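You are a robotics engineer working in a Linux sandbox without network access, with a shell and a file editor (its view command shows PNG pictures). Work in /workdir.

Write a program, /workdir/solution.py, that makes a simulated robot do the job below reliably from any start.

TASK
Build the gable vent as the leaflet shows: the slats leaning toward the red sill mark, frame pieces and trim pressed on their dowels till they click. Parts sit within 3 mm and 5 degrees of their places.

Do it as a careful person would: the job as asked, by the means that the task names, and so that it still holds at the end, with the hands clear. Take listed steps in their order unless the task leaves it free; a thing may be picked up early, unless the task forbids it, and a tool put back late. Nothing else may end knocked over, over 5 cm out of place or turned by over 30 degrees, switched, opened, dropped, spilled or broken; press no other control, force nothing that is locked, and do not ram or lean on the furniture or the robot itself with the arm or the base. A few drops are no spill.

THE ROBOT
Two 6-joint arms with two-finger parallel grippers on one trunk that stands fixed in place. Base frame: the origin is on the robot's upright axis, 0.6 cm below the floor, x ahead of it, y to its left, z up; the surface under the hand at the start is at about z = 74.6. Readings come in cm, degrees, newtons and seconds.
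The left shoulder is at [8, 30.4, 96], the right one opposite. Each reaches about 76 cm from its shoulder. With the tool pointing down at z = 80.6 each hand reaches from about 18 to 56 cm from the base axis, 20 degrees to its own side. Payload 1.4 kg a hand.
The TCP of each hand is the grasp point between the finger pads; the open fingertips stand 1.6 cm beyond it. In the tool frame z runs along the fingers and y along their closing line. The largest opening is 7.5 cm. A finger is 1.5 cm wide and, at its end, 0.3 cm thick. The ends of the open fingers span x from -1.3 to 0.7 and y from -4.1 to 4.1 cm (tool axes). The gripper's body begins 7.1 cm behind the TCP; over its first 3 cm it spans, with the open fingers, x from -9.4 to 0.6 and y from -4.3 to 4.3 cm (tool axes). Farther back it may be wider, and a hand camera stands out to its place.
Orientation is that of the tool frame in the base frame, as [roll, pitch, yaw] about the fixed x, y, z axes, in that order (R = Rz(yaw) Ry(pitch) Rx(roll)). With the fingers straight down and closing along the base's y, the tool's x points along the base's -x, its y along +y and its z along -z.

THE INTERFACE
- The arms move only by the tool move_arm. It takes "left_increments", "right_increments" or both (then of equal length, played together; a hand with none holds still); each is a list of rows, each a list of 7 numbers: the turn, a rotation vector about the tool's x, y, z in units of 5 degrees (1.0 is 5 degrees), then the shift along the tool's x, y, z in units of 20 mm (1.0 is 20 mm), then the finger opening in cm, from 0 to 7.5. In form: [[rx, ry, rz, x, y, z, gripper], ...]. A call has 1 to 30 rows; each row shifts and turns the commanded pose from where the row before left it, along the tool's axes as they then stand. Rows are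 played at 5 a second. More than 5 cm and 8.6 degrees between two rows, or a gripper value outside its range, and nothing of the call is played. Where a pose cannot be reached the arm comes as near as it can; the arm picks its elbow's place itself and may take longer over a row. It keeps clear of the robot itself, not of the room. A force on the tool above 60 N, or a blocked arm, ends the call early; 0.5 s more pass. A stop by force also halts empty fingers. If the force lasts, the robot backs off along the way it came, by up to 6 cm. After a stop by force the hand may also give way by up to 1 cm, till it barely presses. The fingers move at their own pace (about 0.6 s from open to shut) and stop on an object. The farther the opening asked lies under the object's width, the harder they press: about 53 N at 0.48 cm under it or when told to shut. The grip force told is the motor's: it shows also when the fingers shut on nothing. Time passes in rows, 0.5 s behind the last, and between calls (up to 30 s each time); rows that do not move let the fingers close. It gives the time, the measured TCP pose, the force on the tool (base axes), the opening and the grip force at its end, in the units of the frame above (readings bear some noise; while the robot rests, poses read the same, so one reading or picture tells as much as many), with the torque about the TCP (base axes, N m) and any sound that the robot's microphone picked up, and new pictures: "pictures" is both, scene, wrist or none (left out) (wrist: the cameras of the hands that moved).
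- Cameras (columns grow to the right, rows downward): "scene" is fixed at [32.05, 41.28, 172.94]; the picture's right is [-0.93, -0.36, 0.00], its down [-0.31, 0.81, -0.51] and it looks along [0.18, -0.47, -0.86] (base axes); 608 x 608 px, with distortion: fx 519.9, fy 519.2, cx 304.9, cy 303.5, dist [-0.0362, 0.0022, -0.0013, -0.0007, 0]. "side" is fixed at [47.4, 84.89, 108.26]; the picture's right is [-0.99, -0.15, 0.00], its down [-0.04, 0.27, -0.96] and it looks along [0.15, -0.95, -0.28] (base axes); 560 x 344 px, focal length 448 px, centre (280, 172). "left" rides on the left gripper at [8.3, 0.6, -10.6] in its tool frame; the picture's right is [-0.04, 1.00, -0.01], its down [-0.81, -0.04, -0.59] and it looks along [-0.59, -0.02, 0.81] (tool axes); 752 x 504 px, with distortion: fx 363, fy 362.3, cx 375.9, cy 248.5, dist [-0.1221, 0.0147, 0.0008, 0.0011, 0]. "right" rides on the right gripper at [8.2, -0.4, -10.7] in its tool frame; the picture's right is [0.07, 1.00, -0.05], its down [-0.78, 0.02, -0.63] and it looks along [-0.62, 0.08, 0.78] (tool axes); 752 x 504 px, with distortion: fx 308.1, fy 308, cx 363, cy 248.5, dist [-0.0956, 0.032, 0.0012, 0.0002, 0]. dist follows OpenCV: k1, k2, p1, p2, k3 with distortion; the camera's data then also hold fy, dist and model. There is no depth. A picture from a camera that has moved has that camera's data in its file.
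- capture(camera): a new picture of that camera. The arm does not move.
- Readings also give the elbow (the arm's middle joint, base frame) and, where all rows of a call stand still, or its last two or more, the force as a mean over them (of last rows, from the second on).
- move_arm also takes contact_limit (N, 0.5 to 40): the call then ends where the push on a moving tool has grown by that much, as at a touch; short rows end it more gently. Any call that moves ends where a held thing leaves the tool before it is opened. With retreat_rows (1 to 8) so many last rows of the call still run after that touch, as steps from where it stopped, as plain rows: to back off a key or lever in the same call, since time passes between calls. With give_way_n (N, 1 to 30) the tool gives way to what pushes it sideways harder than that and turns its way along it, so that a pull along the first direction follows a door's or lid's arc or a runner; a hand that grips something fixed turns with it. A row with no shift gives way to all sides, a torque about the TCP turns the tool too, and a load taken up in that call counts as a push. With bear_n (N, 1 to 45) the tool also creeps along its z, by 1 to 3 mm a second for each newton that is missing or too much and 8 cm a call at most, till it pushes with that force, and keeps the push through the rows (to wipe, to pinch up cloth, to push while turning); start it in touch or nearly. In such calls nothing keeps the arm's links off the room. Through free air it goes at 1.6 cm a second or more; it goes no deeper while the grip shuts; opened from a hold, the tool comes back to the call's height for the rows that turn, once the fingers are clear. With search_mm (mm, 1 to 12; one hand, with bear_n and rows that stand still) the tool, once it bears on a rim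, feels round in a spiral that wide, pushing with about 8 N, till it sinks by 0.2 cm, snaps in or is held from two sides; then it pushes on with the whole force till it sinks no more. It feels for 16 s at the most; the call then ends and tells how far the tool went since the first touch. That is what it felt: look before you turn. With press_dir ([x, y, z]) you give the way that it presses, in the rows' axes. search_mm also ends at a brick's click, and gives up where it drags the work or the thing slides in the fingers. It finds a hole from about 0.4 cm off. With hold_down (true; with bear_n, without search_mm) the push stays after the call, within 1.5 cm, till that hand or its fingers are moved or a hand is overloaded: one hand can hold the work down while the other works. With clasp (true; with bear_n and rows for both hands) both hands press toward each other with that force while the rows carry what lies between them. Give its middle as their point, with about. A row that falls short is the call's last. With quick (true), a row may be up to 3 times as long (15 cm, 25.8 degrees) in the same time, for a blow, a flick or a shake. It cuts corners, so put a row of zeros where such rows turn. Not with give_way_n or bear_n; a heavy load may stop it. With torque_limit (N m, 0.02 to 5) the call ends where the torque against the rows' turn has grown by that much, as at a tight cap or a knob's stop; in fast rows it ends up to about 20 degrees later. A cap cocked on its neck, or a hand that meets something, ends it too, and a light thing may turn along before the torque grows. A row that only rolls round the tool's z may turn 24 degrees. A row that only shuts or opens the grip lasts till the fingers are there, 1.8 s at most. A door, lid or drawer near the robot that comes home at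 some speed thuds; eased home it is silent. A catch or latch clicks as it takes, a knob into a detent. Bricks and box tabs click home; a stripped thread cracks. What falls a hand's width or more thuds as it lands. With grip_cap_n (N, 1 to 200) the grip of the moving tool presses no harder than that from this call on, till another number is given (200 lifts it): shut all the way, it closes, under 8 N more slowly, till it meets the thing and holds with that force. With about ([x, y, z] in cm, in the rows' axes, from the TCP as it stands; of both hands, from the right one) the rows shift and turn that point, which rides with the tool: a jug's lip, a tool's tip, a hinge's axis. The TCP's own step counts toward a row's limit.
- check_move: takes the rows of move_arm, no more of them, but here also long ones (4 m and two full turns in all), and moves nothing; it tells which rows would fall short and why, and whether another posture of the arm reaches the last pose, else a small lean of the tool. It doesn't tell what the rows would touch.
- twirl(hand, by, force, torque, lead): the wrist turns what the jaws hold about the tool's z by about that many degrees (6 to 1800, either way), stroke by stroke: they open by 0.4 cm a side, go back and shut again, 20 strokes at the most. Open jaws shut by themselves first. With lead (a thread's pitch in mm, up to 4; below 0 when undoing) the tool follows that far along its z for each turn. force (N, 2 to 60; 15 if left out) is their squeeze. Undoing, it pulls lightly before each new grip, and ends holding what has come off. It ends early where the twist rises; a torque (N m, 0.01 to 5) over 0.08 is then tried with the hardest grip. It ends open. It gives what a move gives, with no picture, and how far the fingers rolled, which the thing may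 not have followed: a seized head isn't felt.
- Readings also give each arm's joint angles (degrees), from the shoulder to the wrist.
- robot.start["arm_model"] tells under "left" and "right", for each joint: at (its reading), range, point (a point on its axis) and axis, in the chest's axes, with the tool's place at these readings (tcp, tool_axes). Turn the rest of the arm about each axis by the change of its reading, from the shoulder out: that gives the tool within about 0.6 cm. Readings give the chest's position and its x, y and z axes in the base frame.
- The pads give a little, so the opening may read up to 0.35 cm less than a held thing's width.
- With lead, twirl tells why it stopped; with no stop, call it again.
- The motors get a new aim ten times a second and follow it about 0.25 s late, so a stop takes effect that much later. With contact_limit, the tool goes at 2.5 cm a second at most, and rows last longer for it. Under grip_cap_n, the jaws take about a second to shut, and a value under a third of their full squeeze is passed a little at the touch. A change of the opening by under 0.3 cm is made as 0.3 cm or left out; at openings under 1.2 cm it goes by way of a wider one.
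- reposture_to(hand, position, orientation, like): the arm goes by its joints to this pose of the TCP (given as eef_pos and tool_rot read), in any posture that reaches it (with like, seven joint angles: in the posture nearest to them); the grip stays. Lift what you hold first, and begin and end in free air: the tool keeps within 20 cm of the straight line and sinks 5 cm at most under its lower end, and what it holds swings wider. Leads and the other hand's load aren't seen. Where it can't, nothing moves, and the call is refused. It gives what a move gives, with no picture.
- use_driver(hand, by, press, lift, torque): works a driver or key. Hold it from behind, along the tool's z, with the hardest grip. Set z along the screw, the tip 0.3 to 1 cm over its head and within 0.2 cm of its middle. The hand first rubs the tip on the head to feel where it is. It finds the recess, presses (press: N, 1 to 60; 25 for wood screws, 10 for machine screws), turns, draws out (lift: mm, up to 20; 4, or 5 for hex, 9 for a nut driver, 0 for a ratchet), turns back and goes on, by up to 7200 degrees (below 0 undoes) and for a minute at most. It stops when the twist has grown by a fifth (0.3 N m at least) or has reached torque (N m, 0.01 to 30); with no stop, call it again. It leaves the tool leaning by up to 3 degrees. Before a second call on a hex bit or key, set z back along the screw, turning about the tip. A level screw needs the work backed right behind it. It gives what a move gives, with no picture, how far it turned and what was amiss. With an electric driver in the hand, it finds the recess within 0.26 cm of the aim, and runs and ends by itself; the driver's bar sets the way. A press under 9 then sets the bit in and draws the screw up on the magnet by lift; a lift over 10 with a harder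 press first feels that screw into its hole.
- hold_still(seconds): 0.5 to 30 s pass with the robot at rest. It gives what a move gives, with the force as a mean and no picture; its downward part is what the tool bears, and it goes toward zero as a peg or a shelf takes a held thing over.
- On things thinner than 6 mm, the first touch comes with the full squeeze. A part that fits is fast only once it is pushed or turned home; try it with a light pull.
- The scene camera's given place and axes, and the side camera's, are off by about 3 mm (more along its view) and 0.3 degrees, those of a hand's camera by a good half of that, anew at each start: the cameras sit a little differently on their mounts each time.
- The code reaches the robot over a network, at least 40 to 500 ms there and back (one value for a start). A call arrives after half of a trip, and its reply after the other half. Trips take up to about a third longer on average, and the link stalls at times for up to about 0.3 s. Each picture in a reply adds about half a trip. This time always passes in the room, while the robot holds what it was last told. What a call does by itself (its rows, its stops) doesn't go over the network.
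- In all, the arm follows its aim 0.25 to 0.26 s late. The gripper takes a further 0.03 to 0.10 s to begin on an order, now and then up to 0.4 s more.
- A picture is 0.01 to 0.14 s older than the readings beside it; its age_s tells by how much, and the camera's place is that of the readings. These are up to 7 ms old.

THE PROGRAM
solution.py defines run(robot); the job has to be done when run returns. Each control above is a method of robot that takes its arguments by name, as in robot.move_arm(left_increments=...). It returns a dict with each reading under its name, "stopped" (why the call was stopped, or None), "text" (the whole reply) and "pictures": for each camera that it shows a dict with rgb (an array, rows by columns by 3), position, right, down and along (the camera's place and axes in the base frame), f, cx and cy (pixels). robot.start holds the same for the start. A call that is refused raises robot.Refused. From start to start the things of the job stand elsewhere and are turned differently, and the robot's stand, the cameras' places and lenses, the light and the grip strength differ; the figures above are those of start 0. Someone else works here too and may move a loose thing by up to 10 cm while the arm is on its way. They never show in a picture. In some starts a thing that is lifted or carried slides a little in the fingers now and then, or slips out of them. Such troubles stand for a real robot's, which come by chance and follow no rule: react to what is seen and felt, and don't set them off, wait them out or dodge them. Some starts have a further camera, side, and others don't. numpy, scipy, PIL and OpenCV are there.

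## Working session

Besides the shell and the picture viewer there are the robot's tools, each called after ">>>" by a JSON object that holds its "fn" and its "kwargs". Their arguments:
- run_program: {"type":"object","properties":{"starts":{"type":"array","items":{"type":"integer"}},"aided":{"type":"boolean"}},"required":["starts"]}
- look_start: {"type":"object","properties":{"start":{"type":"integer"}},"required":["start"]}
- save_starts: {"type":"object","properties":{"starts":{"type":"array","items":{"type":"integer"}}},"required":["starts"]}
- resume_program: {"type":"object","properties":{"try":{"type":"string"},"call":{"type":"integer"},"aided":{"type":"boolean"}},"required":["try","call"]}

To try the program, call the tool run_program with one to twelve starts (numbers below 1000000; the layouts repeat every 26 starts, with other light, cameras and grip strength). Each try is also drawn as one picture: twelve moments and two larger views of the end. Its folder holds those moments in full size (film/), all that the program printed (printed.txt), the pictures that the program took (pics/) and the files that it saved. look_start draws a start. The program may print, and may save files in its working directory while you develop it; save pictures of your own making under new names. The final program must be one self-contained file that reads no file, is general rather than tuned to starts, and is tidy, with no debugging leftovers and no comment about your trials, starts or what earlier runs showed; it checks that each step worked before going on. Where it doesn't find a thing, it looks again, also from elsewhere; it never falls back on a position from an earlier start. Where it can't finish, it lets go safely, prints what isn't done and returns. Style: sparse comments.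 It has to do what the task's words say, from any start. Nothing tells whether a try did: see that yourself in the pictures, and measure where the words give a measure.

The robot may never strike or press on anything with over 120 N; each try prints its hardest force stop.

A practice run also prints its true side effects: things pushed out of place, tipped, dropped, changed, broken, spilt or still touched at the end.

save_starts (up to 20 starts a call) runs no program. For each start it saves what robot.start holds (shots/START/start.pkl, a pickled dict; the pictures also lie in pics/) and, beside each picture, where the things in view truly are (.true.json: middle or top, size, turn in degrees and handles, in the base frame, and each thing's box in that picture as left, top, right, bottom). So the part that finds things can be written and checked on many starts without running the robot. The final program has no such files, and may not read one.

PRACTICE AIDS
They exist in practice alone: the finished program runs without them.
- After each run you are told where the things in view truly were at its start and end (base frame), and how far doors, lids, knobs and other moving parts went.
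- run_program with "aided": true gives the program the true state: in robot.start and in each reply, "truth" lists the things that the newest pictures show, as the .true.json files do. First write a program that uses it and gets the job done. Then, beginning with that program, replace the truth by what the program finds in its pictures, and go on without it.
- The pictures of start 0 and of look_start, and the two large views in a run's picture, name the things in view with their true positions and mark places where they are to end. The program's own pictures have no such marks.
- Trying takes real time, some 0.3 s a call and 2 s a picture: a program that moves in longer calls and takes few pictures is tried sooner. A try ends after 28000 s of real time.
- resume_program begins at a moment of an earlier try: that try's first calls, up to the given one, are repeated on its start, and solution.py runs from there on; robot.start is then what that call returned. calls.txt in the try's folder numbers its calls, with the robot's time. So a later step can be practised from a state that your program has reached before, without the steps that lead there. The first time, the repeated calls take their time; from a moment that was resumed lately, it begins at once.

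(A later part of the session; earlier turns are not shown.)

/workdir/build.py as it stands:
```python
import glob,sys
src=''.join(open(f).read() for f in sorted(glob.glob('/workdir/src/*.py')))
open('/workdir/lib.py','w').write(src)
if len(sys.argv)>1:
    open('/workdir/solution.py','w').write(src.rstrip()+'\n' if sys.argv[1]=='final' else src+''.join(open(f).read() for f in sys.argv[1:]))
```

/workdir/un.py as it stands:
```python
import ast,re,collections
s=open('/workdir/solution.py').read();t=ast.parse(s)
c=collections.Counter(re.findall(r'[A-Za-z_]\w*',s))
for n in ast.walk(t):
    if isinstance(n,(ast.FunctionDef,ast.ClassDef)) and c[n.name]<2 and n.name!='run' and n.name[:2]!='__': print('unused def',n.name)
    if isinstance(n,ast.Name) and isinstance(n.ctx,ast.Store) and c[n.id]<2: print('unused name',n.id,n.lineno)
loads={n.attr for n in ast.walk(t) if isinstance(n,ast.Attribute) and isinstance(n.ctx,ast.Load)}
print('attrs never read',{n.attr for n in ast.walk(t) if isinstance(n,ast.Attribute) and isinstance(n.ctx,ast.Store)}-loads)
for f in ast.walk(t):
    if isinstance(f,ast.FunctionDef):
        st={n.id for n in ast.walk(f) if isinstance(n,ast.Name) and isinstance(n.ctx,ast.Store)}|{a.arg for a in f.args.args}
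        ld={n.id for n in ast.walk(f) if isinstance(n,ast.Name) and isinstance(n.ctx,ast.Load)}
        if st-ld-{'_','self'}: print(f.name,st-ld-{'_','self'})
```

>>> {"fn": "run_program", "kwargs": {"starts": [599,625,575,577,587,588], "aided": true}}

```text
start 599: the program ran to its end; ended at 1694 s after 922 calls; force stops 0; side effects: none; picture: runs/056_start599/film.png
truly, at the start (base frame, cm): screened back frame middle [56.8, 0.7, 75.0], turned -88.0 degrees; cedar slat middle [38.3, -25.8, 77.4], turned 82.0 degrees; cedar slat middle [41.7, -27.2, 77.4], turned 82.0 degrees; cedar slat middle [45.3, -27.7, 77.4], turned 82.0 degrees; cedar slat middle [48.9, -28.3, 77.4], turned 82.0 degrees; cedar slat middle [51.2, -28.5, 77.4], turned 82.0 degrees; left jamb middle [43.3, 27.5, 77.7], turned 96.0 degrees; right jamb middle [41.7, 19.3, 77.7], turned 107.0 degrees; frame rail middle [57.5, -30.7, 77.7], turned 93.0 degrees; frame rail middle [67.0, -26.5, 75.8], turned 37.0 degrees; long trim middle [48.8, 42.8, 75.6], turned -74.0 degrees; long trim middle [45.0, 34.5, 75.6], turned 99.0 degrees; short trim middle [40.4, -42.6, 75.6], turned -157.0 degrees; short trim middle [67.8, -38.3, 75.2], turned 72.0 degrees; jamb board middle [46.6, 32.3, 76.3], turned -73.0 degrees; slat board middle [50.5, -33.2, 76.3], turned -98.0 degrees
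truly, at the end (base frame, cm): screened back frame middle [40.8, -2.0, 75.0], turned -6.0 degrees; cedar slat middle [41.8, 6.3, 77.4], turned -6.0 degrees; cedar slat middle [41.4, 2.2, 77.4], turned -6.0 degrees; cedar slat middle [40.9, -1.9, 77.4], turned 174.0 degrees; cedar slat middle [40.4, -6.0, 77.4], turned 174.0 degrees; cedar slat middle [39.8, -10.1, 77.4], turned 174.0 degrees; left jamb middle [32.7, -1.0, 78.0], turned -7.0 degrees; right jamb middle [49.0, -2.9, 78.0], turned -6.0 degrees; frame rail middle [42.2, 9.9, 78.0], turned 174.0 degrees; frame rail middle [39.5, -13.9, 78.0], turned 174.0 degrees; long trim middle [49.3, -2.9, 80.7], turned 174.0 degrees; long trim middle [32.4, -1.0, 80.7], turned -7.0 degrees; short trim middle [42.2, 9.9, 80.7], turned 174.0 degrees; short trim middle [39.5, -13.9, 80.7], turned 174.0 degrees; jamb board middle [46.7, 32.4, 76.3], turned -73.0 degrees; slat board middle [47.9, -34.4, 76.3], turned -99.0 degrees

start 625: the program ran to its end; ended at 1967 s after 1065 calls; force stops 0; side effects: none; picture: runs/056_start625/film.png
truly, at the start (base frame, cm): screened back frame middle [56.8, 0.7, 75.0], turned -88.0 degrees; cedar slat middle [38.3, -25.8, 77.4], turned 82.0 degrees; cedar slat middle [41.7, -27.2, 77.4], turned 82.0 degrees; cedar slat middle [45.3, -27.7, 77.4], turned 82.0 degrees; cedar slat middle [48.9, -28.3, 77.4], turned 82.0 degrees; cedar slat middle [51.2, -28.5, 77.4], turned 82.0 degrees; left jamb middle [43.3, 27.5, 77.7], turned 96.0 degrees; right jamb middle [41.7, 19.3, 77.7], turned 107.0 degrees; frame rail middle [57.5, -30.7, 77.7], turned 93.0 degrees; frame rail middle [67.0, -26.5, 75.8], turned 37.0 degrees; long trim middle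 [48.8, 42.8, 75.6], turned -74.0 degrees; long trim middle [45.0, 34.5, 75.6], turned 99.0 degrees; short trim middle [40.4, -42.6, 75.6], turned -157.0 degrees; short trim middle [67.8, -38.3, 75.2], turned 72.0 degrees; jamb board middle [46.6, 32.3, 76.3], turned -73.0 degrees; slat board middle [50.5, -33.2, 76.3], turned -98.0 degrees
truly, at the end (base frame, cm): screened back frame middle [42.6, -2.3, 75.0], turned -7.0 degrees; cedar slat middle [43.6, 5.9, 77.4], turned -7.0 degrees; cedar slat middle [43.2, 1.8, 77.4], turned -7.0 degrees; cedar slat middle [42.7, -2.3, 77.4], turned 173.0 degrees; cedar slat middle [42.2, -6.4, 77.4], turned -7.0 degrees; cedar slat middle [41.5, -10.4, 77.4], turned 173.0 degrees; left jamb middle [34.4, -1.2, 78.0], turned -7.0 degrees; right jamb middle [50.8, -3.3, 78.0], turned -7.0 degrees; frame rail middle [44.1, 9.6, 78.0], turned 173.0 degrees; frame rail middle [41.1, -14.2, 78.0], turned -7.0 degrees; long trim middle [51.0, -3.3, 80.7], turned 173.0 degrees; long trim middle [34.1, -1.2, 80.7], turned -7.0 degrees; short trim middle [44.1, 9.6, 80.7], turned 173.0 degrees; short trim middle [41.1, -14.2, 80.7], turned 173.0 degrees; jamb board middle [46.4, 32.5, 76.3], turned -73.0 degrees; slat board middle [50.6, -35.3, 76.3], turned -100.0 degrees

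start 575: the program ran to its end; ended at 1518 s after 878 calls; force stops 0; side effects: none; picture: runs/056_start575/film.png
truly, at the start (base frame, cm): screened back frame middle [52.2, -11.6, 75.1], turned -169.0 degrees; cedar slat middle [32.8, -38.2, 77.3], turned 96.0 degrees; cedar slat middle [36.3, -37.8, 77.3], turned 96.0 degrees; cedar slat middle [39.8, -37.5, 77.3], turned 96.0 degrees; cedar slat middle [43.3, -37.1, 77.3], turned 96.0 degrees; cedar slat middle [46.7, -36.7, 77.3], turned 96.0 degrees; left jamb middle [29.5, 11.0, 75.9], turned -96.0 degrees; right jamb middle [48.2, 13.9, 75.9], turned -110.0 degrees; frame rail middle [50.6, -37.2, 77.6], turned 103.0 degrees; frame rail middle [54.8, -37.6, 77.6], turned -75.0 degrees; long trim middle [50.8, 32.5, 75.6], turned 82.0 degrees; long trim middle [46.4, 25.3, 75.6], turned 81.0 degrees; short trim middle [36.3, -53.6, 75.6], turned 113.0 degrees; short trim middle [53.9, -50.4, 75.6], turned -173.0 degrees; slat board middle [45.9, -41.3, 76.3], turned -84.0 degrees; jamb board middle [45.7, 23.3, 76.3], turned -95.0 degrees
truly, at the end (base frame, cm): screened back frame middle [43.1, -9.0, 75.1], turned -29.0 degrees; cedar slat middle [47.1, -2.1, 77.3], turned 151.0 degrees; cedar slat middle [45.1, -5.5, 77.3], turned 151.0 degrees; cedar slat middle [43.2, -9.0, 77.3], turned 151.0 degrees; cedar slat middle [41.3, -12.5, 77.3], turned 151.0 degrees; cedar slat middle [39.3, -15.9, 77.3], turned 151.0 degrees; left jamb middle [36.2, -5.1, 77.9], turned -29.0 degrees; right jamb middle [50.1, -12.8, 77.9], turned -29.0 degrees; frame rail middle [37.5, -19.1, 77.9], turned 151.0 degrees; frame rail middle [48.8, 1.1, 77.9], turned -29.0 degrees; long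 trim middle [50.3, -13.0, 80.5], turned -29.0 degrees; long trim middle [36.0, -5.0, 80.5], turned 151.0 degrees; short trim middle [48.8, 1.1, 80.5], turned -29.0 degrees; short trim middle [37.5, -19.1, 80.5], turned 151.0 degrees; slat board middle [45.8, -41.4, 76.3], turned -84.0 degrees

start 577: the program ran to its end; ended at 1621 s after 907 calls; force stops 0; side effects: none; picture: runs/056_start577/film.png
truly, at the start (base frame, cm): screened back frame middle [59.4, -7.3, 75.7], turned -79.0 degrees; cedar slat middle [37.6, -29.0, 78.1], turned 73.0 degrees; cedar slat middle [41.1, -30.0, 78.1], turned 73.0 degrees; cedar slat middle [44.6, -31.1, 78.1], turned 73.0 degrees; cedar slat middle [48.1, -32.1, 78.1], turned 73.0 degrees; cedar slat middle [51.6, -33.2, 78.1], turned 73.0 degrees; left jamb middle [50.6, 13.8, 78.4], turned 88.0 degrees; right jamb middle [47.6, 21.2, 78.4], turned -103.0 degrees; frame rail middle [55.0, -33.0, 78.4], turned 73.0 degrees; frame rail middle [65.4, -26.3, 76.2], turned -146.0 degrees; long trim middle [51.9, 34.9, 76.3], turned 75.0 degrees; long trim middle [50.4, 28.8, 76.3], turned 80.0 degrees; short trim middle [43.2, -47.8, 76.3], turned 148.0 degrees; short trim middle [56.1, -49.3, 76.3], turned -49.0 degrees; jamb board middle [50.3, 25.3, 77.0], turned -100.0 degrees; slat board middle [49.0, -37.2, 77.0], turned -107.0 degrees
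truly, at the end (base frame, cm): screened back frame middle [44.4, -7.3, 75.7], turned -95.0 degrees; cedar slat middle [52.6, -8.0, 78.1], turned 85.0 degrees; cedar slat middle [48.5, -7.6, 78.1], turned 85.0 degrees; cedar slat middle [44.4, -7.2, 78.1], turned 85.0 degrees; cedar slat middle [40.3, -6.9, 78.1], turned 85.0 degrees; cedar slat middle [36.1, -6.5, 78.1], turned -95.0 degrees; left jamb middle [45.1, 1.0, 78.7], turned -95.0 degrees; right jamb middle [43.6, -15.5, 78.7], turned -95.0 degrees; frame rail middle [56.3, -8.4, 78.7], turned 85.0 degrees; frame rail middle [32.4, -6.2, 78.7], turned 85.0 degrees; long trim middle [45.1, 1.2, 81.4], turned 85.0 degrees; long trim middle [43.6, -15.8, 81.4], turned 85.0 degrees; short trim middle [56.3, -8.4, 81.4], turned -95.0 degrees; short trim middle [32.4, -6.2, 81.4], turned 85.0 degrees; slat board middle [48.9, -38.0, 77.0], turned -108.0 degrees; jamb board middle [49.9, 25.8, 77.0], turned -101.0 degrees

start 587: the simulator could not run this start; take another

start 588: the program ran to its end; ended at 1345 s after 867 calls; force stops 0; side effects: none; picture: runs/056_start588/film.png
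truly, at the start (base frame, cm): screened back frame middle [51.4, -11.8, 74.4], turned -110.0 degrees; cedar slat middle [28.1, -33.5, 76.8], turned 78.0 degrees; cedar slat middle [31.7, -34.3, 76.8], turned 78.0 degrees; cedar slat middle [34.7, -37.6, 76.8], turned 80.0 degrees; cedar slat middle [39.0, -35.9, 76.8], turned 78.0 degrees; cedar slat middle [42.7, -36.7, 76.8], turned 78.0 degrees; left jamb middle [43.8, 17.1, 77.2], turned 89.0 degrees; right jamb middle [46.4, 11.2, 77.2], turned -91.0 degrees; frame rail middle [47.1, -39.6, 77.2], turned 66.0 degrees; frame rail middle [66.2, -38.2, 74.3], turned -87.0 degrees; long trim middle [46.3, 32.5, 75.0], turned 80.0 degrees; long trim middle [45.2, 24.2, 75.0], turned -99.0 degrees; short trim middle [31.0, -49.6, 75.0], turned 1.0 degrees; short trim middle [54.2, -54.5, 74.9], turned -38.0 degrees; slat board middle [40.3, -41.0, 75.8], turned -102.0 degrees; jamb board middle [44.9, 22.0, 75.8], turned -100.0 degrees
truly, at the end (base frame, cm): screened back frame middle [43.7, -10.8, 74.4], turned -103.0 degrees; cedar slat middle [35.6, -8.8, 76.9], turned 77.0 degrees; cedar slat middle [39.7, -9.8, 76.9], turned -103.0 degrees; cedar slat middle [43.8, -10.7, 76.9], turned -103.0 degrees; cedar slat middle [47.9, -11.7, 76.9], turned 77.0 degrees; cedar slat middle [52.0, -12.7, 76.9], turned 77.0 degrees; left jamb middle [45.7, -2.6, 77.5], turned -103.0 degrees; right jamb middle [41.8, -19.0, 77.5], turned -104.0 degrees; frame rail middle [55.7, -13.6, 77.5], turned -103.0 degrees; frame rail middle [31.8, -7.9, 77.5], turned -104.0 degrees; long trim middle [45.8, -2.3, 80.2], turned 77.0 degrees; long trim middle [41.7, -19.3, 80.2], turned -103.0 degrees; short trim middle [55.7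, -13.6, 80.2], turned -104.0 degrees; short trim middle [31.8, -7.9, 80.2], turned 76.0 degrees; slat board middle [40.3, -41.0, 75.8], turned -102.0 degrees; jamb board middle [44.8, 22.0, 75.8], turned -100.0 degrees
```

```bash
cd /workdir; for d in $(ls -d runs/* | tail -6); do echo $d; grep "draw\|MISH\|BOARD\|CRASH\|PRINT" $d/log.txt | cut -c1-130 | tail -22; done
```

```text
runs/055_start573
runs/056_start575
168    MISHAP the fingers didn't get round the right jamb
820 BOARD before [ 0.01 -0.02] 0
820 draw board@[ 46 -41  74]    0.60
848 BOARD shifted -126 [-0.09 -0.12] [([45.8, -41.4], -84.0)] [ 45.95 -41.35]
850 BOARD after [-0.09 -0.12] [([45.8, -41.4], -84.0)]
850 BOARD before [-0.02  0.  ] 0
850 draw board@[46 23 74]    0.60
876 BOARD shifted 94 [0.03 0.92] [([45.8, 24.2], -95.0)] [45.83 23.23]
878 BOARD after [0.03 0.92] []
878 PRINT The vent is built.
runs/056_start577
768 BOARD before [-0.   -0.02] 0
768 draw board@[ 49 -37  75]    0.60
794 BOARD shifted -112 [-2.29 -7.3 ] [([46.7, -44.5], -112.0)] [ 49.24 -36.85]
813  draw board@[ 47 -44  75]    0.60
840 BOARD after [-0.09 -0.86] [([48.9, -38.0], -108.0)]
840 BOARD before [0.01 0.05] 0
840 draw board@[51 26 75]    0.60
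865 BOARD shifted 128 [-3.46  5.45] [([46.8, 30.7], -99.0)] [50.56 25.74]
883  draw board@[47 31 75]    0.60
907 BOARD after [-0.37  0.54] [([49.9, 25.8], -101.0)]
907 PRINT The vent is built.
runs/056_start588
812 BOARD before [-0.01 -0.07] 0
812 draw board@[ 40 -41  74]    0.60
838 BOARD shifted -129 [-0.04 -0.09] [([40.3, -41.0], -102.0)] [ 40.01 -41.16]
840 BOARD after [-0.04 -0.09] [([40.3, -41.0], -102.0)]
840 BOARD before [0.03 0.09] 0
840 draw board@[45 22 74]    0.60
865 BOARD shifted 153 [-0.05  0.13] [([44.8, 22.0], -100.0)] [44.77 21.92]
867 BOARD after [-0.05  0.12] [([44.8, 22.0], -100.0)]
867 PRINT The vent is built.
runs/056_start599
640   MISHAP no grasp on a short trim
659   draw short trim@[ 68 -38  75]    0.30
666   MISHAP no grasp on a short trim
809 BOARD before [-0.41  0.29] 1
809 draw board@[ 50 -33  74]    0.60
836 BOARD shifted -142 [-2.54 -1.22] [([47.9, -34.4], -99.0)] [ 50.41 -33.35]
854 BOARD after [-2.56 -1.23] [([47.9, -34.4], -99.0)]
854 BOARD before [ 0.01 -0.03] 1
854 draw board@[47 32 74]    0.60
879 BOARD shifted 172 [-5.14  0.99] [([41.4, 33.3], -73.0)] [46.58 32.18]
897  draw board@[41 33 74]    0.60
922 BOARD after [0.12 0.08] [([46.7, 32.4], -73.0)]
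922 PRINT The vent is built.
runs/056_start625
207   MISHAP the rail isn't where it should be
242  MISHAP the rail isn't where it should be
280   MISHAP the rail is the other way up
368   MISHAP the rail is the other way up
816   MISHAP no grasp on a short trim
835   draw short trim@[ 68 -38  75]    0.30
842   MISHAP no grasp on a short trim
947 BOARD before [ 0.01 -0.02] 1
947 draw board@[47 32 74]    0.60
972 BOARD shifted 135 [-0.18  0.2 ] [([46.4, 32.5], -73.0)] [46.56 32.37]
990 BOARD after [-0.18  0.19] [([46.4, 32.5], -73.0)]
990 BOARD before [ 0.03 -0.02] 1
990 draw board@[ 51 -33  74]    0.60
1018 BOARD shifted -94 [-0.02 -3.26] [([50.5, -36.4], -101.0)] [ 50.67 -33.14]
1038  draw board@[ 51 -36  74]    0.60
1065 BOARD after [ 0.08 -2.18] [([50.6, -35.3], -100.0)]
1065 PRINT The vent is built.
```

```bash
cd /workdir && ls -d runs/056*; tail -3 runs/056_start587/log.txt 2>/dev/null | cut -c1-140; python3 build.py final && python3 un.py; md5sum solution.py; diff /tmp/final_ctx14_a.py solution.py; cp solution.py /tmp/final_ctx14_b.py; cp solution.py final_057.txt; rm -rf /tmp/src_ctx14_b; cp -r src /tmp/src_ctx14_b
```

```text
runs/056_start575
runs/056_start577
runs/056_start588
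runs/056_start599
runs/056_start625
attrs never read set()
d086e7645c1ca69e58e863077644ddb4  solution.py
903c903
<         self.edge, self.farthest, self.gains = None, 62, {}
---
>         self.edge, self.farthest, self.gains, self.homes = None, 62, {}, {}
2091a2092,2093
>         for board in world.known(frame, *world.parts):
>             world.homes.setdefault(board, board.middle)
2159a2162,2167
>         for home in list(self.world.homes.values()):
>             try:
>                 self.restore(home)
>             except Mishap as mishap:
>                 print("Not done: putting a board back;", mishap)
>                 self.park()
2295c2303
<                 self.draw(parts[0])
---
>                 self.draw(parts[0], *self.planner.stroking(parts[0]), 4, 0.3)
2318,2320c2326,2327
<     def draw(self, part):
<         place, stroke = self.planner.stroking(part)
<         arm, tool, point = self.poise(part, place, 4, stroke)
---
>     def draw(self, part, place, stroke, newtons, friction):
>         arm, tool, point = self.poise(part, place, newtons, stroke)
2323c2330
<         forces = np.outer(np.interp(rows, (0, 2, 25, 27), (0, 4, 4, 0)), 0.3 * unit(stroke) - Z)
---
>         forces = np.outer(np.interp(rows, (0, 2, 25, 27), (0, newtons, newtons, 0)), friction * unit(stroke) - Z)
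2325a2333,2352
> 
>     def restore(self, home):
>         """Slides a board back to where it lay if it has come along with a part."""
>         def nearest():
>             return min(self.world.boards, key=lambda b: 25 if b.local is None else norm(b.middle - home))
> 
>         views, board = self.look("scene"), nearest()
>         if not (self.planner.strokes or board.local is None or gone([board], views) or norm(board.middle - home) > 1):
>             return
>         for _ in range(4):
>             board.forget()
>             self.survey(home)
>             board = nearest()
>             if board.local is None or norm(board.middle - home) > 25:
>                 raise Mishap("it is nowhere to be seen")
>             way = (home - board.middle) * (1, 1, 0)
>             if norm(way) < 3:
>                 return
>             self.draw(board, board.shape.half * (0, 0.45, 1), unit(way) * min(norm(way) + 1, 7), 13, 0.6)
>         raise Mishap("it doesn't slide")
```

>>> {"fn": "run_program", "kwargs": {"starts": [651,653,656,657,659,661,665,667,670,674]}}

```text
start 651: the program ran to its end; ended at 1715 s after 895 calls; force stops 0; side effects: none; picture: runs/057_start651/film.png
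truly, at the start (base frame, cm): screened back frame middle [56.8, 0.7, 75.0], turned -88.0 degrees; cedar slat middle [38.3, -25.8, 77.4], turned 82.0 degrees; cedar slat middle [41.7, -27.2, 77.4], turned 82.0 degrees; cedar slat middle [45.3, -27.7, 77.4], turned 82.0 degrees; cedar slat middle [48.9, -28.3, 77.4], turned 82.0 degrees; cedar slat middle [51.2, -28.5, 77.4], turned 82.0 degrees; left jamb middle [43.3, 27.5, 77.7], turned 96.0 degrees; right jamb middle [41.7, 19.3, 77.7], turned 107.0 degrees; frame rail middle [57.5, -30.7, 77.7], turned 93.0 degrees; frame rail middle [67.0, -26.5, 75.8], turned 37.0 degrees; long trim middle [48.8, 42.8, 75.6], turned -74.0 degrees; long trim middle [45.0, 34.5, 75.6], turned 99.0 degrees; short trim middle [40.4, -42.6, 75.6], turned -157.0 degrees; short trim middle [67.8, -38.3, 75.2], turned 72.0 degrees; jamb board middle [46.6, 32.3, 76.3], turned -73.0 degrees; slat board middle [50.5, -33.2, 76.3], turned -98.0 degrees
truly, at the end (base frame, cm): screened back frame middle [42.5, -2.1, 75.0], turned -9.0 degrees; cedar slat middle [43.7, 6.1, 77.4], turned -9.0 degrees; cedar slat middle [43.1, 2.0, 77.4], turned -9.0 degrees; cedar slat middle [42.5, -2.1, 77.4], turned 171.0 degrees; cedar slat middle [41.8, -6.2, 77.4], turned 171.0 degrees; cedar slat middle [41.2, -10.2, 77.4], turned 171.0 degrees; left jamb middle [34.3, -0.9, 78.0], turned -9.0 degrees; right jamb middle [50.6, -3.3, 78.0], turned -8.0 degrees; frame rail middle [44.3, 9.7, 78.0], turned 172.0 degrees; frame rail middle [40.7, -13.9, 78.0], turned 171.0 degrees; long trim middle [50.9, -3.4, 80.7], turned 172.0 degrees; long trim middle [34.1, -0.8, 80.7], turned -9.0 degrees; short trim middle [44.3, 9.7, 80.7], turned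 172.0 degrees; short trim middle [40.7, -13.9, 80.7], turned 171.0 degrees; jamb board middle [46.6, 32.3, 76.3], turned -73.0 degrees; slat board middle [50.5, -33.2, 76.3], turned -98.0 degrees
no grasp on a short trim
no grasp on a short trim
The vent is built.

start 653: the program ran to its end; ended at 1456 s after 803 calls; force stops 0; side effects: none; picture: runs/057_start653/film.png
truly, at the start (base frame, cm): screened back frame middle [52.3, -11.6, 75.1], turned -169.0 degrees; cedar slat middle [32.8, -38.2, 77.3], turned 96.0 degrees; cedar slat middle [36.3, -37.8, 77.3], turned 96.0 degrees; cedar slat middle [39.8, -37.4, 77.3], turned 96.0 degrees; cedar slat middle [43.3, -37.1, 77.3], turned 96.0 degrees; cedar slat middle [46.8, -36.7, 77.3], turned 96.0 degrees; left jamb middle [29.5, 11.0, 75.9], turned -96.0 degrees; right jamb middle [48.2, 13.9, 75.9], turned -111.0 degrees; frame rail middle [50.6, -37.2, 77.6], turned 103.0 degrees; frame rail middle [54.8, -37.6, 77.6], turned -75.0 degrees; long trim middle [50.8, 32.5, 75.6], turned 82.0 degrees; long trim middle [46.4, 25.3, 75.6], turned 81.0 degrees; short trim middle [36.3, -53.5, 75.6], turned 113.0 degrees; short trim middle [54.0, -50.3, 75.6], turned -173.0 degrees; jamb board middle [45.7, 23.3, 76.3], turned -95.0 degrees; slat board middle [45.9, -41.3, 76.3], turned -84.0 degrees
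truly, at the end (base frame, cm): screened back frame middle [43.2, -9.2, 75.1], turned -29.0 degrees; cedar slat middle [47.1, -2.2, 77.3], turned 151.0 degrees; cedar slat middle [45.2, -5.7, 77.3], turned 151.0 degrees; cedar slat middle [43.2, -9.2, 77.3], turned 151.0 degrees; cedar slat middle [41.3, -12.7, 77.3], turned 151.0 degrees; cedar slat middle [39.4, -16.2, 77.3], turned -29.0 degrees; left jamb middle [36.3, -5.4, 77.9], turned -29.0 degrees; right jamb middle [50.2, -13.1, 77.9], turned -29.0 degrees; frame rail middle [37.7, -19.3, 77.9], turned 151.0 degrees; frame rail middle [48.8, 0.9, 77.9], turned -29.0 degrees; long trim middle [50.4, -13.2, 80.5], turned -29.0 degrees; long trim middle [36.0, -5.2, 80.5], turned 151.0 degrees; short trim middle [48.8, 0.9, 80.5], turned -29.0 degrees; short trim middle [37.7, -19.3, 80.5], turned 151.0 degrees; slat board middle [45.9, -41.3, 76.3], turned -84.0 degrees
the left jamb slipped out of the fingers
The vent is built.

start 656: the program ran to its end; ended at 1755 s after 1015 calls; force stops 0; side effects: none; picture: runs/057_start656/film.png
truly, at the start (base frame, cm): screened back frame middle [53.4, 0.6, 75.9], turned 95.0 degrees; cedar slat middle [35.4, -26.5, 78.3], turned 97.0 degrees; cedar slat middle [39.1, -26.0, 78.3], turned 97.0 degrees; cedar slat middle [42.9, -25.5, 78.3], turned 97.0 degrees; cedar slat middle [46.6, -25.1, 78.3], turned 97.0 degrees; cedar slat middle [50.4, -24.6, 78.3], turned 97.0 degrees; left jamb middle [42.7, 18.1, 78.7], turned -93.0 degrees; right jamb middle [43.2, 23.5, 78.7], turned -85.0 degrees; frame rail middle [54.6, -25.4, 78.7], turned -81.0 degrees; frame rail middle [58.2, -23.2, 78.7], turned 104.0 degrees; long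 trim middle [42.5, 40.4, 76.5], turned 94.0 degrees; long trim middle [42.3, 32.0, 76.5], turned -87.0 degrees; short trim middle [51.8, -41.5, 76.5], turned -20.0 degrees; short trim middle [66.8, -34.9, 76.4], turned -7.0 degrees; jamb board middle [43.8, 29.7, 77.2], turned -86.0 degrees; slat board middle [49.6, -29.5, 77.2], turned -83.0 degrees
truly, at the end (base frame, cm): screened back frame middle [38.9, -1.3, 75.9], turned 92.0 degrees; cedar slat middle [30.3, -1.5, 78.4], turned 92.0 degrees; cedar slat middle [38.9, -1.3, 78.4], turned 92.0 degrees; cedar slat middle [43.2, -1.0, 78.4], turned 92.0 degrees; cedar slat middle [47.4, -0.9, 78.4], turned 92.0 degrees; cedar slat middle [34.6, -1.4, 78.4], turned 92.0 degrees; left jamb middle [39.2, -9.8, 79.0], turned 92.0 degrees; right jamb middle [38.6, 7.3, 79.0], turned 92.0 degrees; frame rail middle [26.5, -1.7, 79.0], turned -88.0 degrees; frame rail middle [51.3, -0.8, 79.0], turned -88.0 degrees; long trim middle [38.6, 7.6, 81.7], turned 92.0 degrees; long trim middle [39.3, -10.1, 81.9], turned 92.0 degrees; short trim middle [26.5, -1.7, 81.7], turned 92.0 degrees; short trim middle [51.3, -0.8, 81.7], turned 92.0 degrees; jamb board middle [43.8, 29.7, 77.2], turned -86.0 degrees
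out of the right arm's reach
things have moved near the rail
The vent is built.

start 657: the program ran to its end; ended at 1257 s after 774 calls; force stops 0; side effects: none; picture: runs/057_start657/film.png
truly, at the start (base frame, cm): screened back frame middle [64.0, -12.7, 74.9], turned 1.0 degrees; cedar slat middle [35.5, -37.9, 77.3], turned 80.0 degrees; cedar slat middle [39.2, -38.5, 77.3], turned 81.0 degrees; cedar slat middle [43.0, -39.0, 77.3], turned 81.0 degrees; cedar slat middle [46.7, -39.6, 77.3], turned 81.0 degrees; cedar slat middle [50.4, -40.2, 77.3], turned 81.0 degrees; left jamb middle [50.6, 15.5, 77.6], turned 87.0 degrees; right jamb middle [53.3, 8.4, 77.6], turned -89.0 degrees; frame rail middle [53.8, -39.2, 77.6], turned 77.0 degrees; frame rail middle [60.8, -40.9, 77.6], turned -87.0 degrees; long trim middle [47.9, 29.6, 75.4], turned -87.0 degrees; long trim middle [52.1, 22.2, 75.4], turned 87.0 degrees; short trim middle [34.5, -52.4, 75.4], turned -176.0 degrees; short trim middle [52.0, -56.4, 75.4], turned 170.0 degrees; jamb board middle [53.6, 19.6, 76.2], turned -90.0 degrees; slat board middle [48.3, -44.7, 76.2], turned -99.0 degrees
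truly, at the end (base frame, cm): screened back frame middle [41.7, -11.6, 74.9], turned -7.0 degrees; cedar slat middle [42.8, -3.1, 77.3], turned 173.0 degrees; cedar slat middle [42.3, -7.3, 77.3], turned 173.0 degrees; cedar slat middle [41.7, -11.5, 77.3], turned 173.0 degrees; cedar slat middle [41.1, -15.8, 77.3], turned 173.0 degrees; cedar slat middle [40.7, -20.0, 77.3], turned -7.0 degrees; left jamb middle [33.3, -10.5, 78.0], turned -7.0 degrees; right jamb middle [50.2, -12.6, 78.0], turned -7.0 degrees; frame rail middle [43.3, 0.7, 78.0], turned -7.0 degrees; frame rail middle [40.2, -23.8, 78.0], turned 173.0 degrees; long trim middle [33.0, -10.5, 80.7], turned 173.0 degrees; long trim middle [50.4, -12.7, 80.7], turned -7.0 degrees; short trim middle [43.3, 0.7, 80.7], turned 173.0 degrees; short trim middle [40.2, -23.8, 80.7], turned 173.0 degrees; slat board middle [48.3, -44.7, 76.2], turned -99.0 degrees
things have moved near the right jamb
The vent is built.

start 659: the program ran to its end; ended at 1439 s after 754 calls; force stops 0; side effects: none; picture: runs/057_start659/film.png
truly, at the start (base frame, cm): screened back frame middle [54.2, 0.6, 75.1], turned -87.0 degrees; cedar slat middle [33.3, -26.0, 77.5], turned 84.0 degrees; cedar slat middle [36.9, -26.3, 77.5], turned 84.0 degrees; cedar slat middle [40.6, -26.7, 77.5], turned -96.0 degrees; cedar slat middle [44.0, -29.6, 77.5], turned 84.0 degrees; cedar slat middle [47.9, -27.5, 77.5], turned 84.0 degrees; left jamb middle [42.6, 26.5, 77.8], turned 83.0 degrees; right jamb middle [37.2, 19.5, 77.8], turned -90.0 degrees; frame rail middle [51.8, -28.9, 77.8], turned 96.0 degrees; frame rail middle [58.9, -18.6, 75.6], turned -148.0 degrees; long trim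 middle [43.2, 41.7, 75.6], turned 68.0 degrees; long trim middle [42.6, 32.1, 75.6], turned 81.0 degrees; short trim middle [37.2, -42.8, 75.6], turned 97.0 degrees; short trim middle [51.1, -44.0, 75.6], turned 83.0 degrees; jamb board middle [44.5, 29.0, 76.4], turned -91.0 degrees; slat board middle [46.1, -32.0, 76.4], turned -96.0 degrees
truly, at the end (base frame, cm): screened back frame middle [41.8, -2.2, 75.1], turned -110.0 degrees; cedar slat middle [49.7, -5.0, 77.5], turned 70.0 degrees; cedar slat middle [45.8, -3.6, 77.5], turned 70.0 degrees; cedar slat middle [41.8, -2.2, 77.5], turned -110.0 degrees; cedar slat middle [37.9, -0.7, 77.5], turned 70.0 degrees; cedar slat middle [33.9, 0.6, 77.5], turned -110.0 degrees; left jamb middle [44.6, 5.6, 78.1], turned -110.0 degrees; right jamb middle [39.0, -10.1, 78.1], turned -110.0 degrees; frame rail middle [53.2, -6.3, 78.1], turned 70.0 degrees; frame rail middle [30.4, 1.9, 78.1], turned 70.0 degrees; long trim middle [44.7, 5.9, 80.8], turned 70.0 degrees; long trim middle [38.9, -10.4, 80.8], turned 70.0 degrees; short trim middle [53.2, -6.3, 80.8], turned -109.0 degrees; short trim middle [30.4, 1.9, 80.8], turned 70.0 degrees; slat board middle [46.1, -32.0, 76.4], turned -96.0 degrees; jamb board middle [44.5, 29.0, 76.4], turned -91.0 degrees
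The vent is built.

start 661: the program ran to its end; ended at 1362 s after 806 calls; force stops 0; side effects: none; picture: runs/057_start661/film.png
truly, at the start (base frame, cm): screened back frame middle [62.5, -3.8, 75.5], turned -68.0 degrees; cedar slat middle [35.6, -30.3, 77.7], turned 81.0 degrees; cedar slat middle [39.0, -30.9, 77.7], turned 81.0 degrees; cedar slat middle [42.5, -31.5, 77.7], turned 81.0 degrees; cedar slat middle [46.0, -32.1, 77.7], turned 80.0 degrees; cedar slat middle [48.4, -33.5, 77.7], turned 73.0 degrees; left jamb middle [49.2, 26.1, 78.1], turned -82.0 degrees; right jamb middle [50.6, 18.8, 78.1], turned 92.0 degrees; frame rail middle [52.1, -34.0, 78.1], turned 80.0 degrees; frame rail middle [63.8, -21.6, 75.3], turned 14.0 degrees; long trim middle [52.0, 43.0, 76.0], turned 110.0 degrees; long trim middle [47.4, 32.7, 76.0], turned 98.0 degrees; short trim middle [36.1, -45.8, 76.0], turned -104.0 degrees; short trim middle [58.0, -50.4, 76.0], turned 142.0 degrees; jamb board middle [48.0, 29.7, 76.7], turned -77.0 degrees; slat board middle [47.5, -36.8, 76.7], turned -99.0 degrees
truly, at the end (base frame, cm): screened back frame middle [39.5, -3.0, 75.5], turned -17.0 degrees; cedar slat middle [41.9, 4.6, 77.8], turned -17.0 degrees; cedar slat middle [40.7, 0.8, 77.8], turned -17.0 degrees; cedar slat middle [39.6, -3.1, 77.8], turned -17.0 degrees; cedar slat middle [38.5, -6.9, 77.8], turned -17.0 degrees; cedar slat middle [37.3, -10.7, 77.8], turned 163.0 degrees; left jamb middle [31.9, -0.7, 78.4], turned -17.0 degrees; right jamb middle [47.2, -5.3, 78.4], turned -16.0 degrees; frame rail middle [42.9, 8.1, 78.4], turned -16.0 degrees; frame rail middle [36.2, -14.2, 78.4], turned 164.0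 degrees; long trim middle [47.5, -5.4, 80.9], turned -17.0 degrees; long trim middle [31.6, -0.7, 80.9], turned -17.0 degrees; short trim middle [42.9, 8.1, 80.9], turned 164.0 degrees; short trim middle [36.2, -14.2, 80.9], turned 163.0 degrees; slat board middle [47.3, -36.8, 76.7], turned -99.0 degrees; jamb board middle [48.0, 29.7, 76.7], turned -77.0 degrees
the frame isn't where it should be
the left jamb slipped out of the fingers
the right jamb isn't where it should be
The vent is built.

start 665: the program ran to its end; ended at 1459 s after 950 calls; force stops 0; side effects: none; picture: runs/057_start665/film.png
truly, at the start (base frame, cm): screened back frame middle [61.4, -8.8, 75.8], turned 179.0 degrees; cedar slat middle [41.1, -36.1, 78.2], turned 92.0 degrees; cedar slat middle [44.8, -36.0, 78.2], turned 92.0 degrees; cedar slat middle [48.5, -35.9, 78.2], turned 92.0 degrees; cedar slat middle [52.3, -37.7, 78.2], turned 92.0 degrees; cedar slat middle [56.0, -35.7, 78.2], turned 92.0 degrees; left jamb middle [49.4, 12.5, 78.6], turned -89.0 degrees; right jamb middle [50.0, 20.4, 78.6], turned 96.0 degrees; frame rail middle [61.4, -33.9, 78.6], turned 102.0 degrees; frame rail middle [69.0, -33.7, 78.6], turned -104.0 degrees; long trim middle [58.7, 37.6, 76.4], turned -68.0 degrees; long trim middle [47.1, 27.2, 76.4], turned -93.0 degrees; short trim middle [48.1, -49.8, 76.4], turned 179.0 degrees; short trim middle [71.6, -49.1, 76.3], turned 162.0 degrees; jamb board middle [51.5, 24.8, 77.2], turned -90.0 degrees; slat board middle [54.8, -40.4, 77.2], turned -89.0 degrees
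truly, at the end (base frame, cm): screened back frame middle [43.5, -10.1, 75.8], turned 178.0 degrees; cedar slat middle [43.2, -18.6, 78.2], turned 178.0 degrees; cedar slat middle [43.3, -14.4, 78.2], turned 178.0 degrees; cedar slat middle [43.5, -10.2, 78.2], turned 178.0 degrees; cedar slat middle [43.6, -5.9, 78.2], turned 178.0 degrees; cedar slat middle [43.7, -1.7, 78.2], turned 178.0 degrees; left jamb middle [51.9, -10.4, 78.9], turned 178.0 degrees; right jamb middle [35.0, -9.9, 78.9], turned 178.0 degrees; frame rail middle [43.1, -22.4, 78.9], turned -2.0 degrees; frame rail middle [43.8, 2.1, 78.9], turned -2.0 degrees; long trim middle [34.7, -9.9, 81.6], turned 178.0 degrees; long trim middle [52.2, -10.4, 81.6], turned 178.0 degrees; short trim middle [43.1, -22.4, 81.6], turned 178.0 degrees; short trim middle [43.8, 2.1, 81.6], turned 178.0 degrees; jamb board middle [51.5, 24.8, 77.2], turned -90.0 degrees
the fingers didn't get round the rail
the right arm was stopped: row 1 (row 1: the arm would meet the other arm; short by 0.8 cm and 1.0 degrees)
out of the right arm's reach
The vent is built.

start 667: the program ran to its end; ended at 1416 s after 897 calls; force stops 0; side effects: none; picture: runs/057_start667/film.png
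truly, at the start (base frame, cm): screened back frame middle [61.1, -3.0, 74.1], turned -97.0 degrees; cedar slat middle [39.6, -28.0, 76.4], turned 84.0 degrees; cedar slat middle [43.3, -25.8, 76.4], turned 85.0 degrees; cedar slat middle [46.9, -26.1, 76.4], turned 85.0 degrees; cedar slat middle [50.4, -26.5, 76.4], turned 85.0 degrees; cedar slat middle [53.9, -26.8, 76.4], turned 85.0 degrees; left jamb middle [49.2, 23.9, 76.7], turned 96.0 degrees; right jamb middle [47.8, 16.5, 76.7], turned 101.0 degrees; frame rail middle [57.2, -28.3, 76.7], turned 80.0 degrees; frame rail middle [63.3, -21.6, 74.8], turned -89.0 degrees; long trim middle [49.9, 34.9, 74.6], turned 99.0 degrees; long trim middle [48.6, 28.6, 74.6], turned 96.0 degrees; short trim middle [44.8, -44.5, 74.4], turned 130.0 degrees; short trim middle [62.6, -44.2, 74.6], turned -84.0 degrees; jamb board middle [49.4, 25.3, 75.3], turned -84.0 degrees; slat board middle [52.2, -31.1, 75.3], turned -95.0 degrees
truly, at the end (base frame, cm): screened back frame middle [43.2, -4.7, 74.1], turned -95.0 degrees; cedar slat middle [51.2, -5.3, 76.4], turned 85.0 degrees; cedar slat middle [47.2, -5.0, 76.4], turned -95.0 degrees; cedar slat middle [43.2, -4.6, 76.4], turned -95.0 degrees; cedar slat middle [39.2, -4.3, 76.4], turned -95.0 degrees; cedar slat middle [35.2, -3.9, 76.4], turned -95.0 degrees; left jamb middle [43.9, 3.3, 77.0], turned -95.0 degrees; right jamb middle [42.5, -12.7, 77.0], turned -95.0 degrees; frame rail middle [54.9, -5.7, 77.0], turned 85.0 degrees; frame rail middle [31.6, -3.7, 77.0], turned 85.0 degrees; long trim middle [43.9, 3.6, 79.6], turned 85.0 degrees; long trim middle [42.5, -13.0, 79.6], turned 85.0 degrees; short trim middle [31.6, -3.7, 79.6], turned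 -95.0 degrees; short trim middle [54.9, -5.7, 79.6], turned 85.0 degrees
the left jamb slipped out of the fingers
the rail slipped out of the fingers
The vent is built.

start 670: the program ran to its end; ended at 1294 s after 824 calls; force stops 0; side effects: none; picture: runs/057_start670/film.png
truly, at the start (base frame, cm): screened back frame middle [57.2, -10.2, 76.0], turned -105.0 degrees; cedar slat middle [30.3, -30.9, 78.4], turned 77.0 degrees; cedar slat middle [33.9, -31.7, 78.4], turned 77.0 degrees; cedar slat middle [37.5, -32.6, 78.4], turned 77.0 degrees; cedar slat middle [41.2, -33.4, 78.4], turned 77.0 degrees; cedar slat middle [44.8, -34.2, 78.4], turned 77.0 degrees; left jamb middle [46.1, 17.6, 78.8], turned 92.0 degrees; right jamb middle [48.6, 9.8, 78.8], turned 96.0 degrees; frame rail middle [50.7, -34.5, 78.8], turned -117.0 degrees; frame rail middle [61.3, -33.9, 76.6], turned 104.0 degrees; long trim middle [45.8, 31.3, 76.6], turned -82.0 degrees; long trim middle [45.8, 24.4, 76.6], turned 99.0 degrees; short trim middle [33.5, -48.1, 76.6], turned -2.0 degrees; short trim middle [47.1, -52.9, 76.6], turned 149.0 degrees; slat board middle [42.4, -38.5, 77.4], turned -103.0 degrees; jamb board middle [46.8, 20.9, 77.4], turned -81.0 degrees
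truly, at the end (base frame, cm): screened back frame middle [43.5, -9.7, 76.0], turned -97.0 degrees; cedar slat middle [51.8, -10.9, 78.5], turned 83.0 degrees; cedar slat middle [47.7, -10.3, 78.5], turned 83.0 degrees; cedar slat middle [43.5, -9.7, 78.5], turned 83.0 degrees; cedar slat middle [39.3, -9.2, 78.5], turned -97.0 degrees; cedar slat middle [35.1, -8.6, 78.5], turned -97.0 degrees; left jamb middle [44.6, -1.3, 79.1], turned -98.0 degrees; right jamb middle [42.3, -18.1, 79.1], turned -97.0 degrees; frame rail middle [55.6, -11.3, 79.1], turned -98.0 degrees; frame rail middle [31.3, -8.1, 79.1], turned 82.0 degrees; long trim middle [44.6, -1.0, 81.8], turned -98.0 degrees; long trim middle [42.3, -18.4, 81.8], turned 82.0 degrees; short trim middle [55.6, -11.3, 81.8], turned -98.0 degrees; short trim middle [31.3, -8.1, 81.8], turned -98.0 degrees; slat board middle [42.4, -38.5, 77.4], turned -103.0 degrees; jamb board middle [46.8, 20.9, 77.4], turned -81.0 degrees
the rail is the other way up
The vent is built.

start 674: the program ran to its end; ended at 1184 s after 785 calls; force stops 0; side effects: none; picture: runs/057_start674/film.png
truly, at the start (base frame, cm): screened back frame middle [64.6, -13.5, 75.4], turned -112.0 degrees; cedar slat middle [35.4, -35.4, 77.7], turned 86.0 degrees; cedar slat middle [38.8, -37.2, 77.7], turned 85.0 degrees; cedar slat middle [42.5, -36.0, 77.7], turned 86.0 degrees; cedar slat middle [46.0, -36.3, 77.7], turned 86.0 degrees; cedar slat middle [49.6, -36.5, 77.7], turned 86.0 degrees; left jamb middle [55.2, 17.4, 78.0], turned 66.0 degrees; right jamb middle [54.3, 11.2, 78.0], turned 55.0 degrees; frame rail middle [54.7, -31.0, 76.1], turned -99.0 degrees; frame rail middle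 [59.5, -36.8, 78.0], turned 78.0 degrees; long trim middle [72.7, 22.8, 75.9], turned 56.0 degrees; long trim middle [59.1, 23.9, 75.9], turned -126.0 degrees; short trim middle [33.4, -52.7, 75.9], turned -104.0 degrees; short trim middle [58.4, -53.6, 75.9], turned -55.0 degrees; slat board middle [47.9, -40.9, 76.6], turned -94.0 degrees; jamb board middle [58.3, 20.2, 76.6], turned -119.0 degrees
truly, at the end (base frame, cm): screened back frame middle [44.8, -7.6, 75.4], turned -23.0 degrees; cedar slat middle [48.0, -0.3, 77.7], turned 157.0 degrees; cedar slat middle [46.5, -4.0, 77.7], turned 157.0 degrees; cedar slat middle [44.8, -7.6, 77.7], turned 157.0 degrees; cedar slat middle [43.3, -11.4, 77.7], turned -23.0 degrees; cedar slat middle [41.7, -15.0, 77.7], turned -23.0 degrees; left jamb middle [37.4, -4.4, 78.3], turned -23.0 degrees; right jamb middle [52.2, -10.8, 78.3], turned -23.0 degrees; frame rail middle [40.2, -18.4, 78.3], turned 157.0 degrees; frame rail middle [49.5, 3.1, 78.3], turned -23.0 degrees; long trim middle [52.5, -11.0, 80.9], turned -23.0 degrees; long trim middle [37.2, -4.3, 80.9], turned 156.0 degrees; short trim middle [49.5, 3.1, 80.9], turned 157.0 degrees; short trim middle [40.2, -18.4, 80.9], turned -23.0 degrees; slat board middle [47.9, -40.9, 76.7], turned -94.0 degrees
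The vent is built.
```

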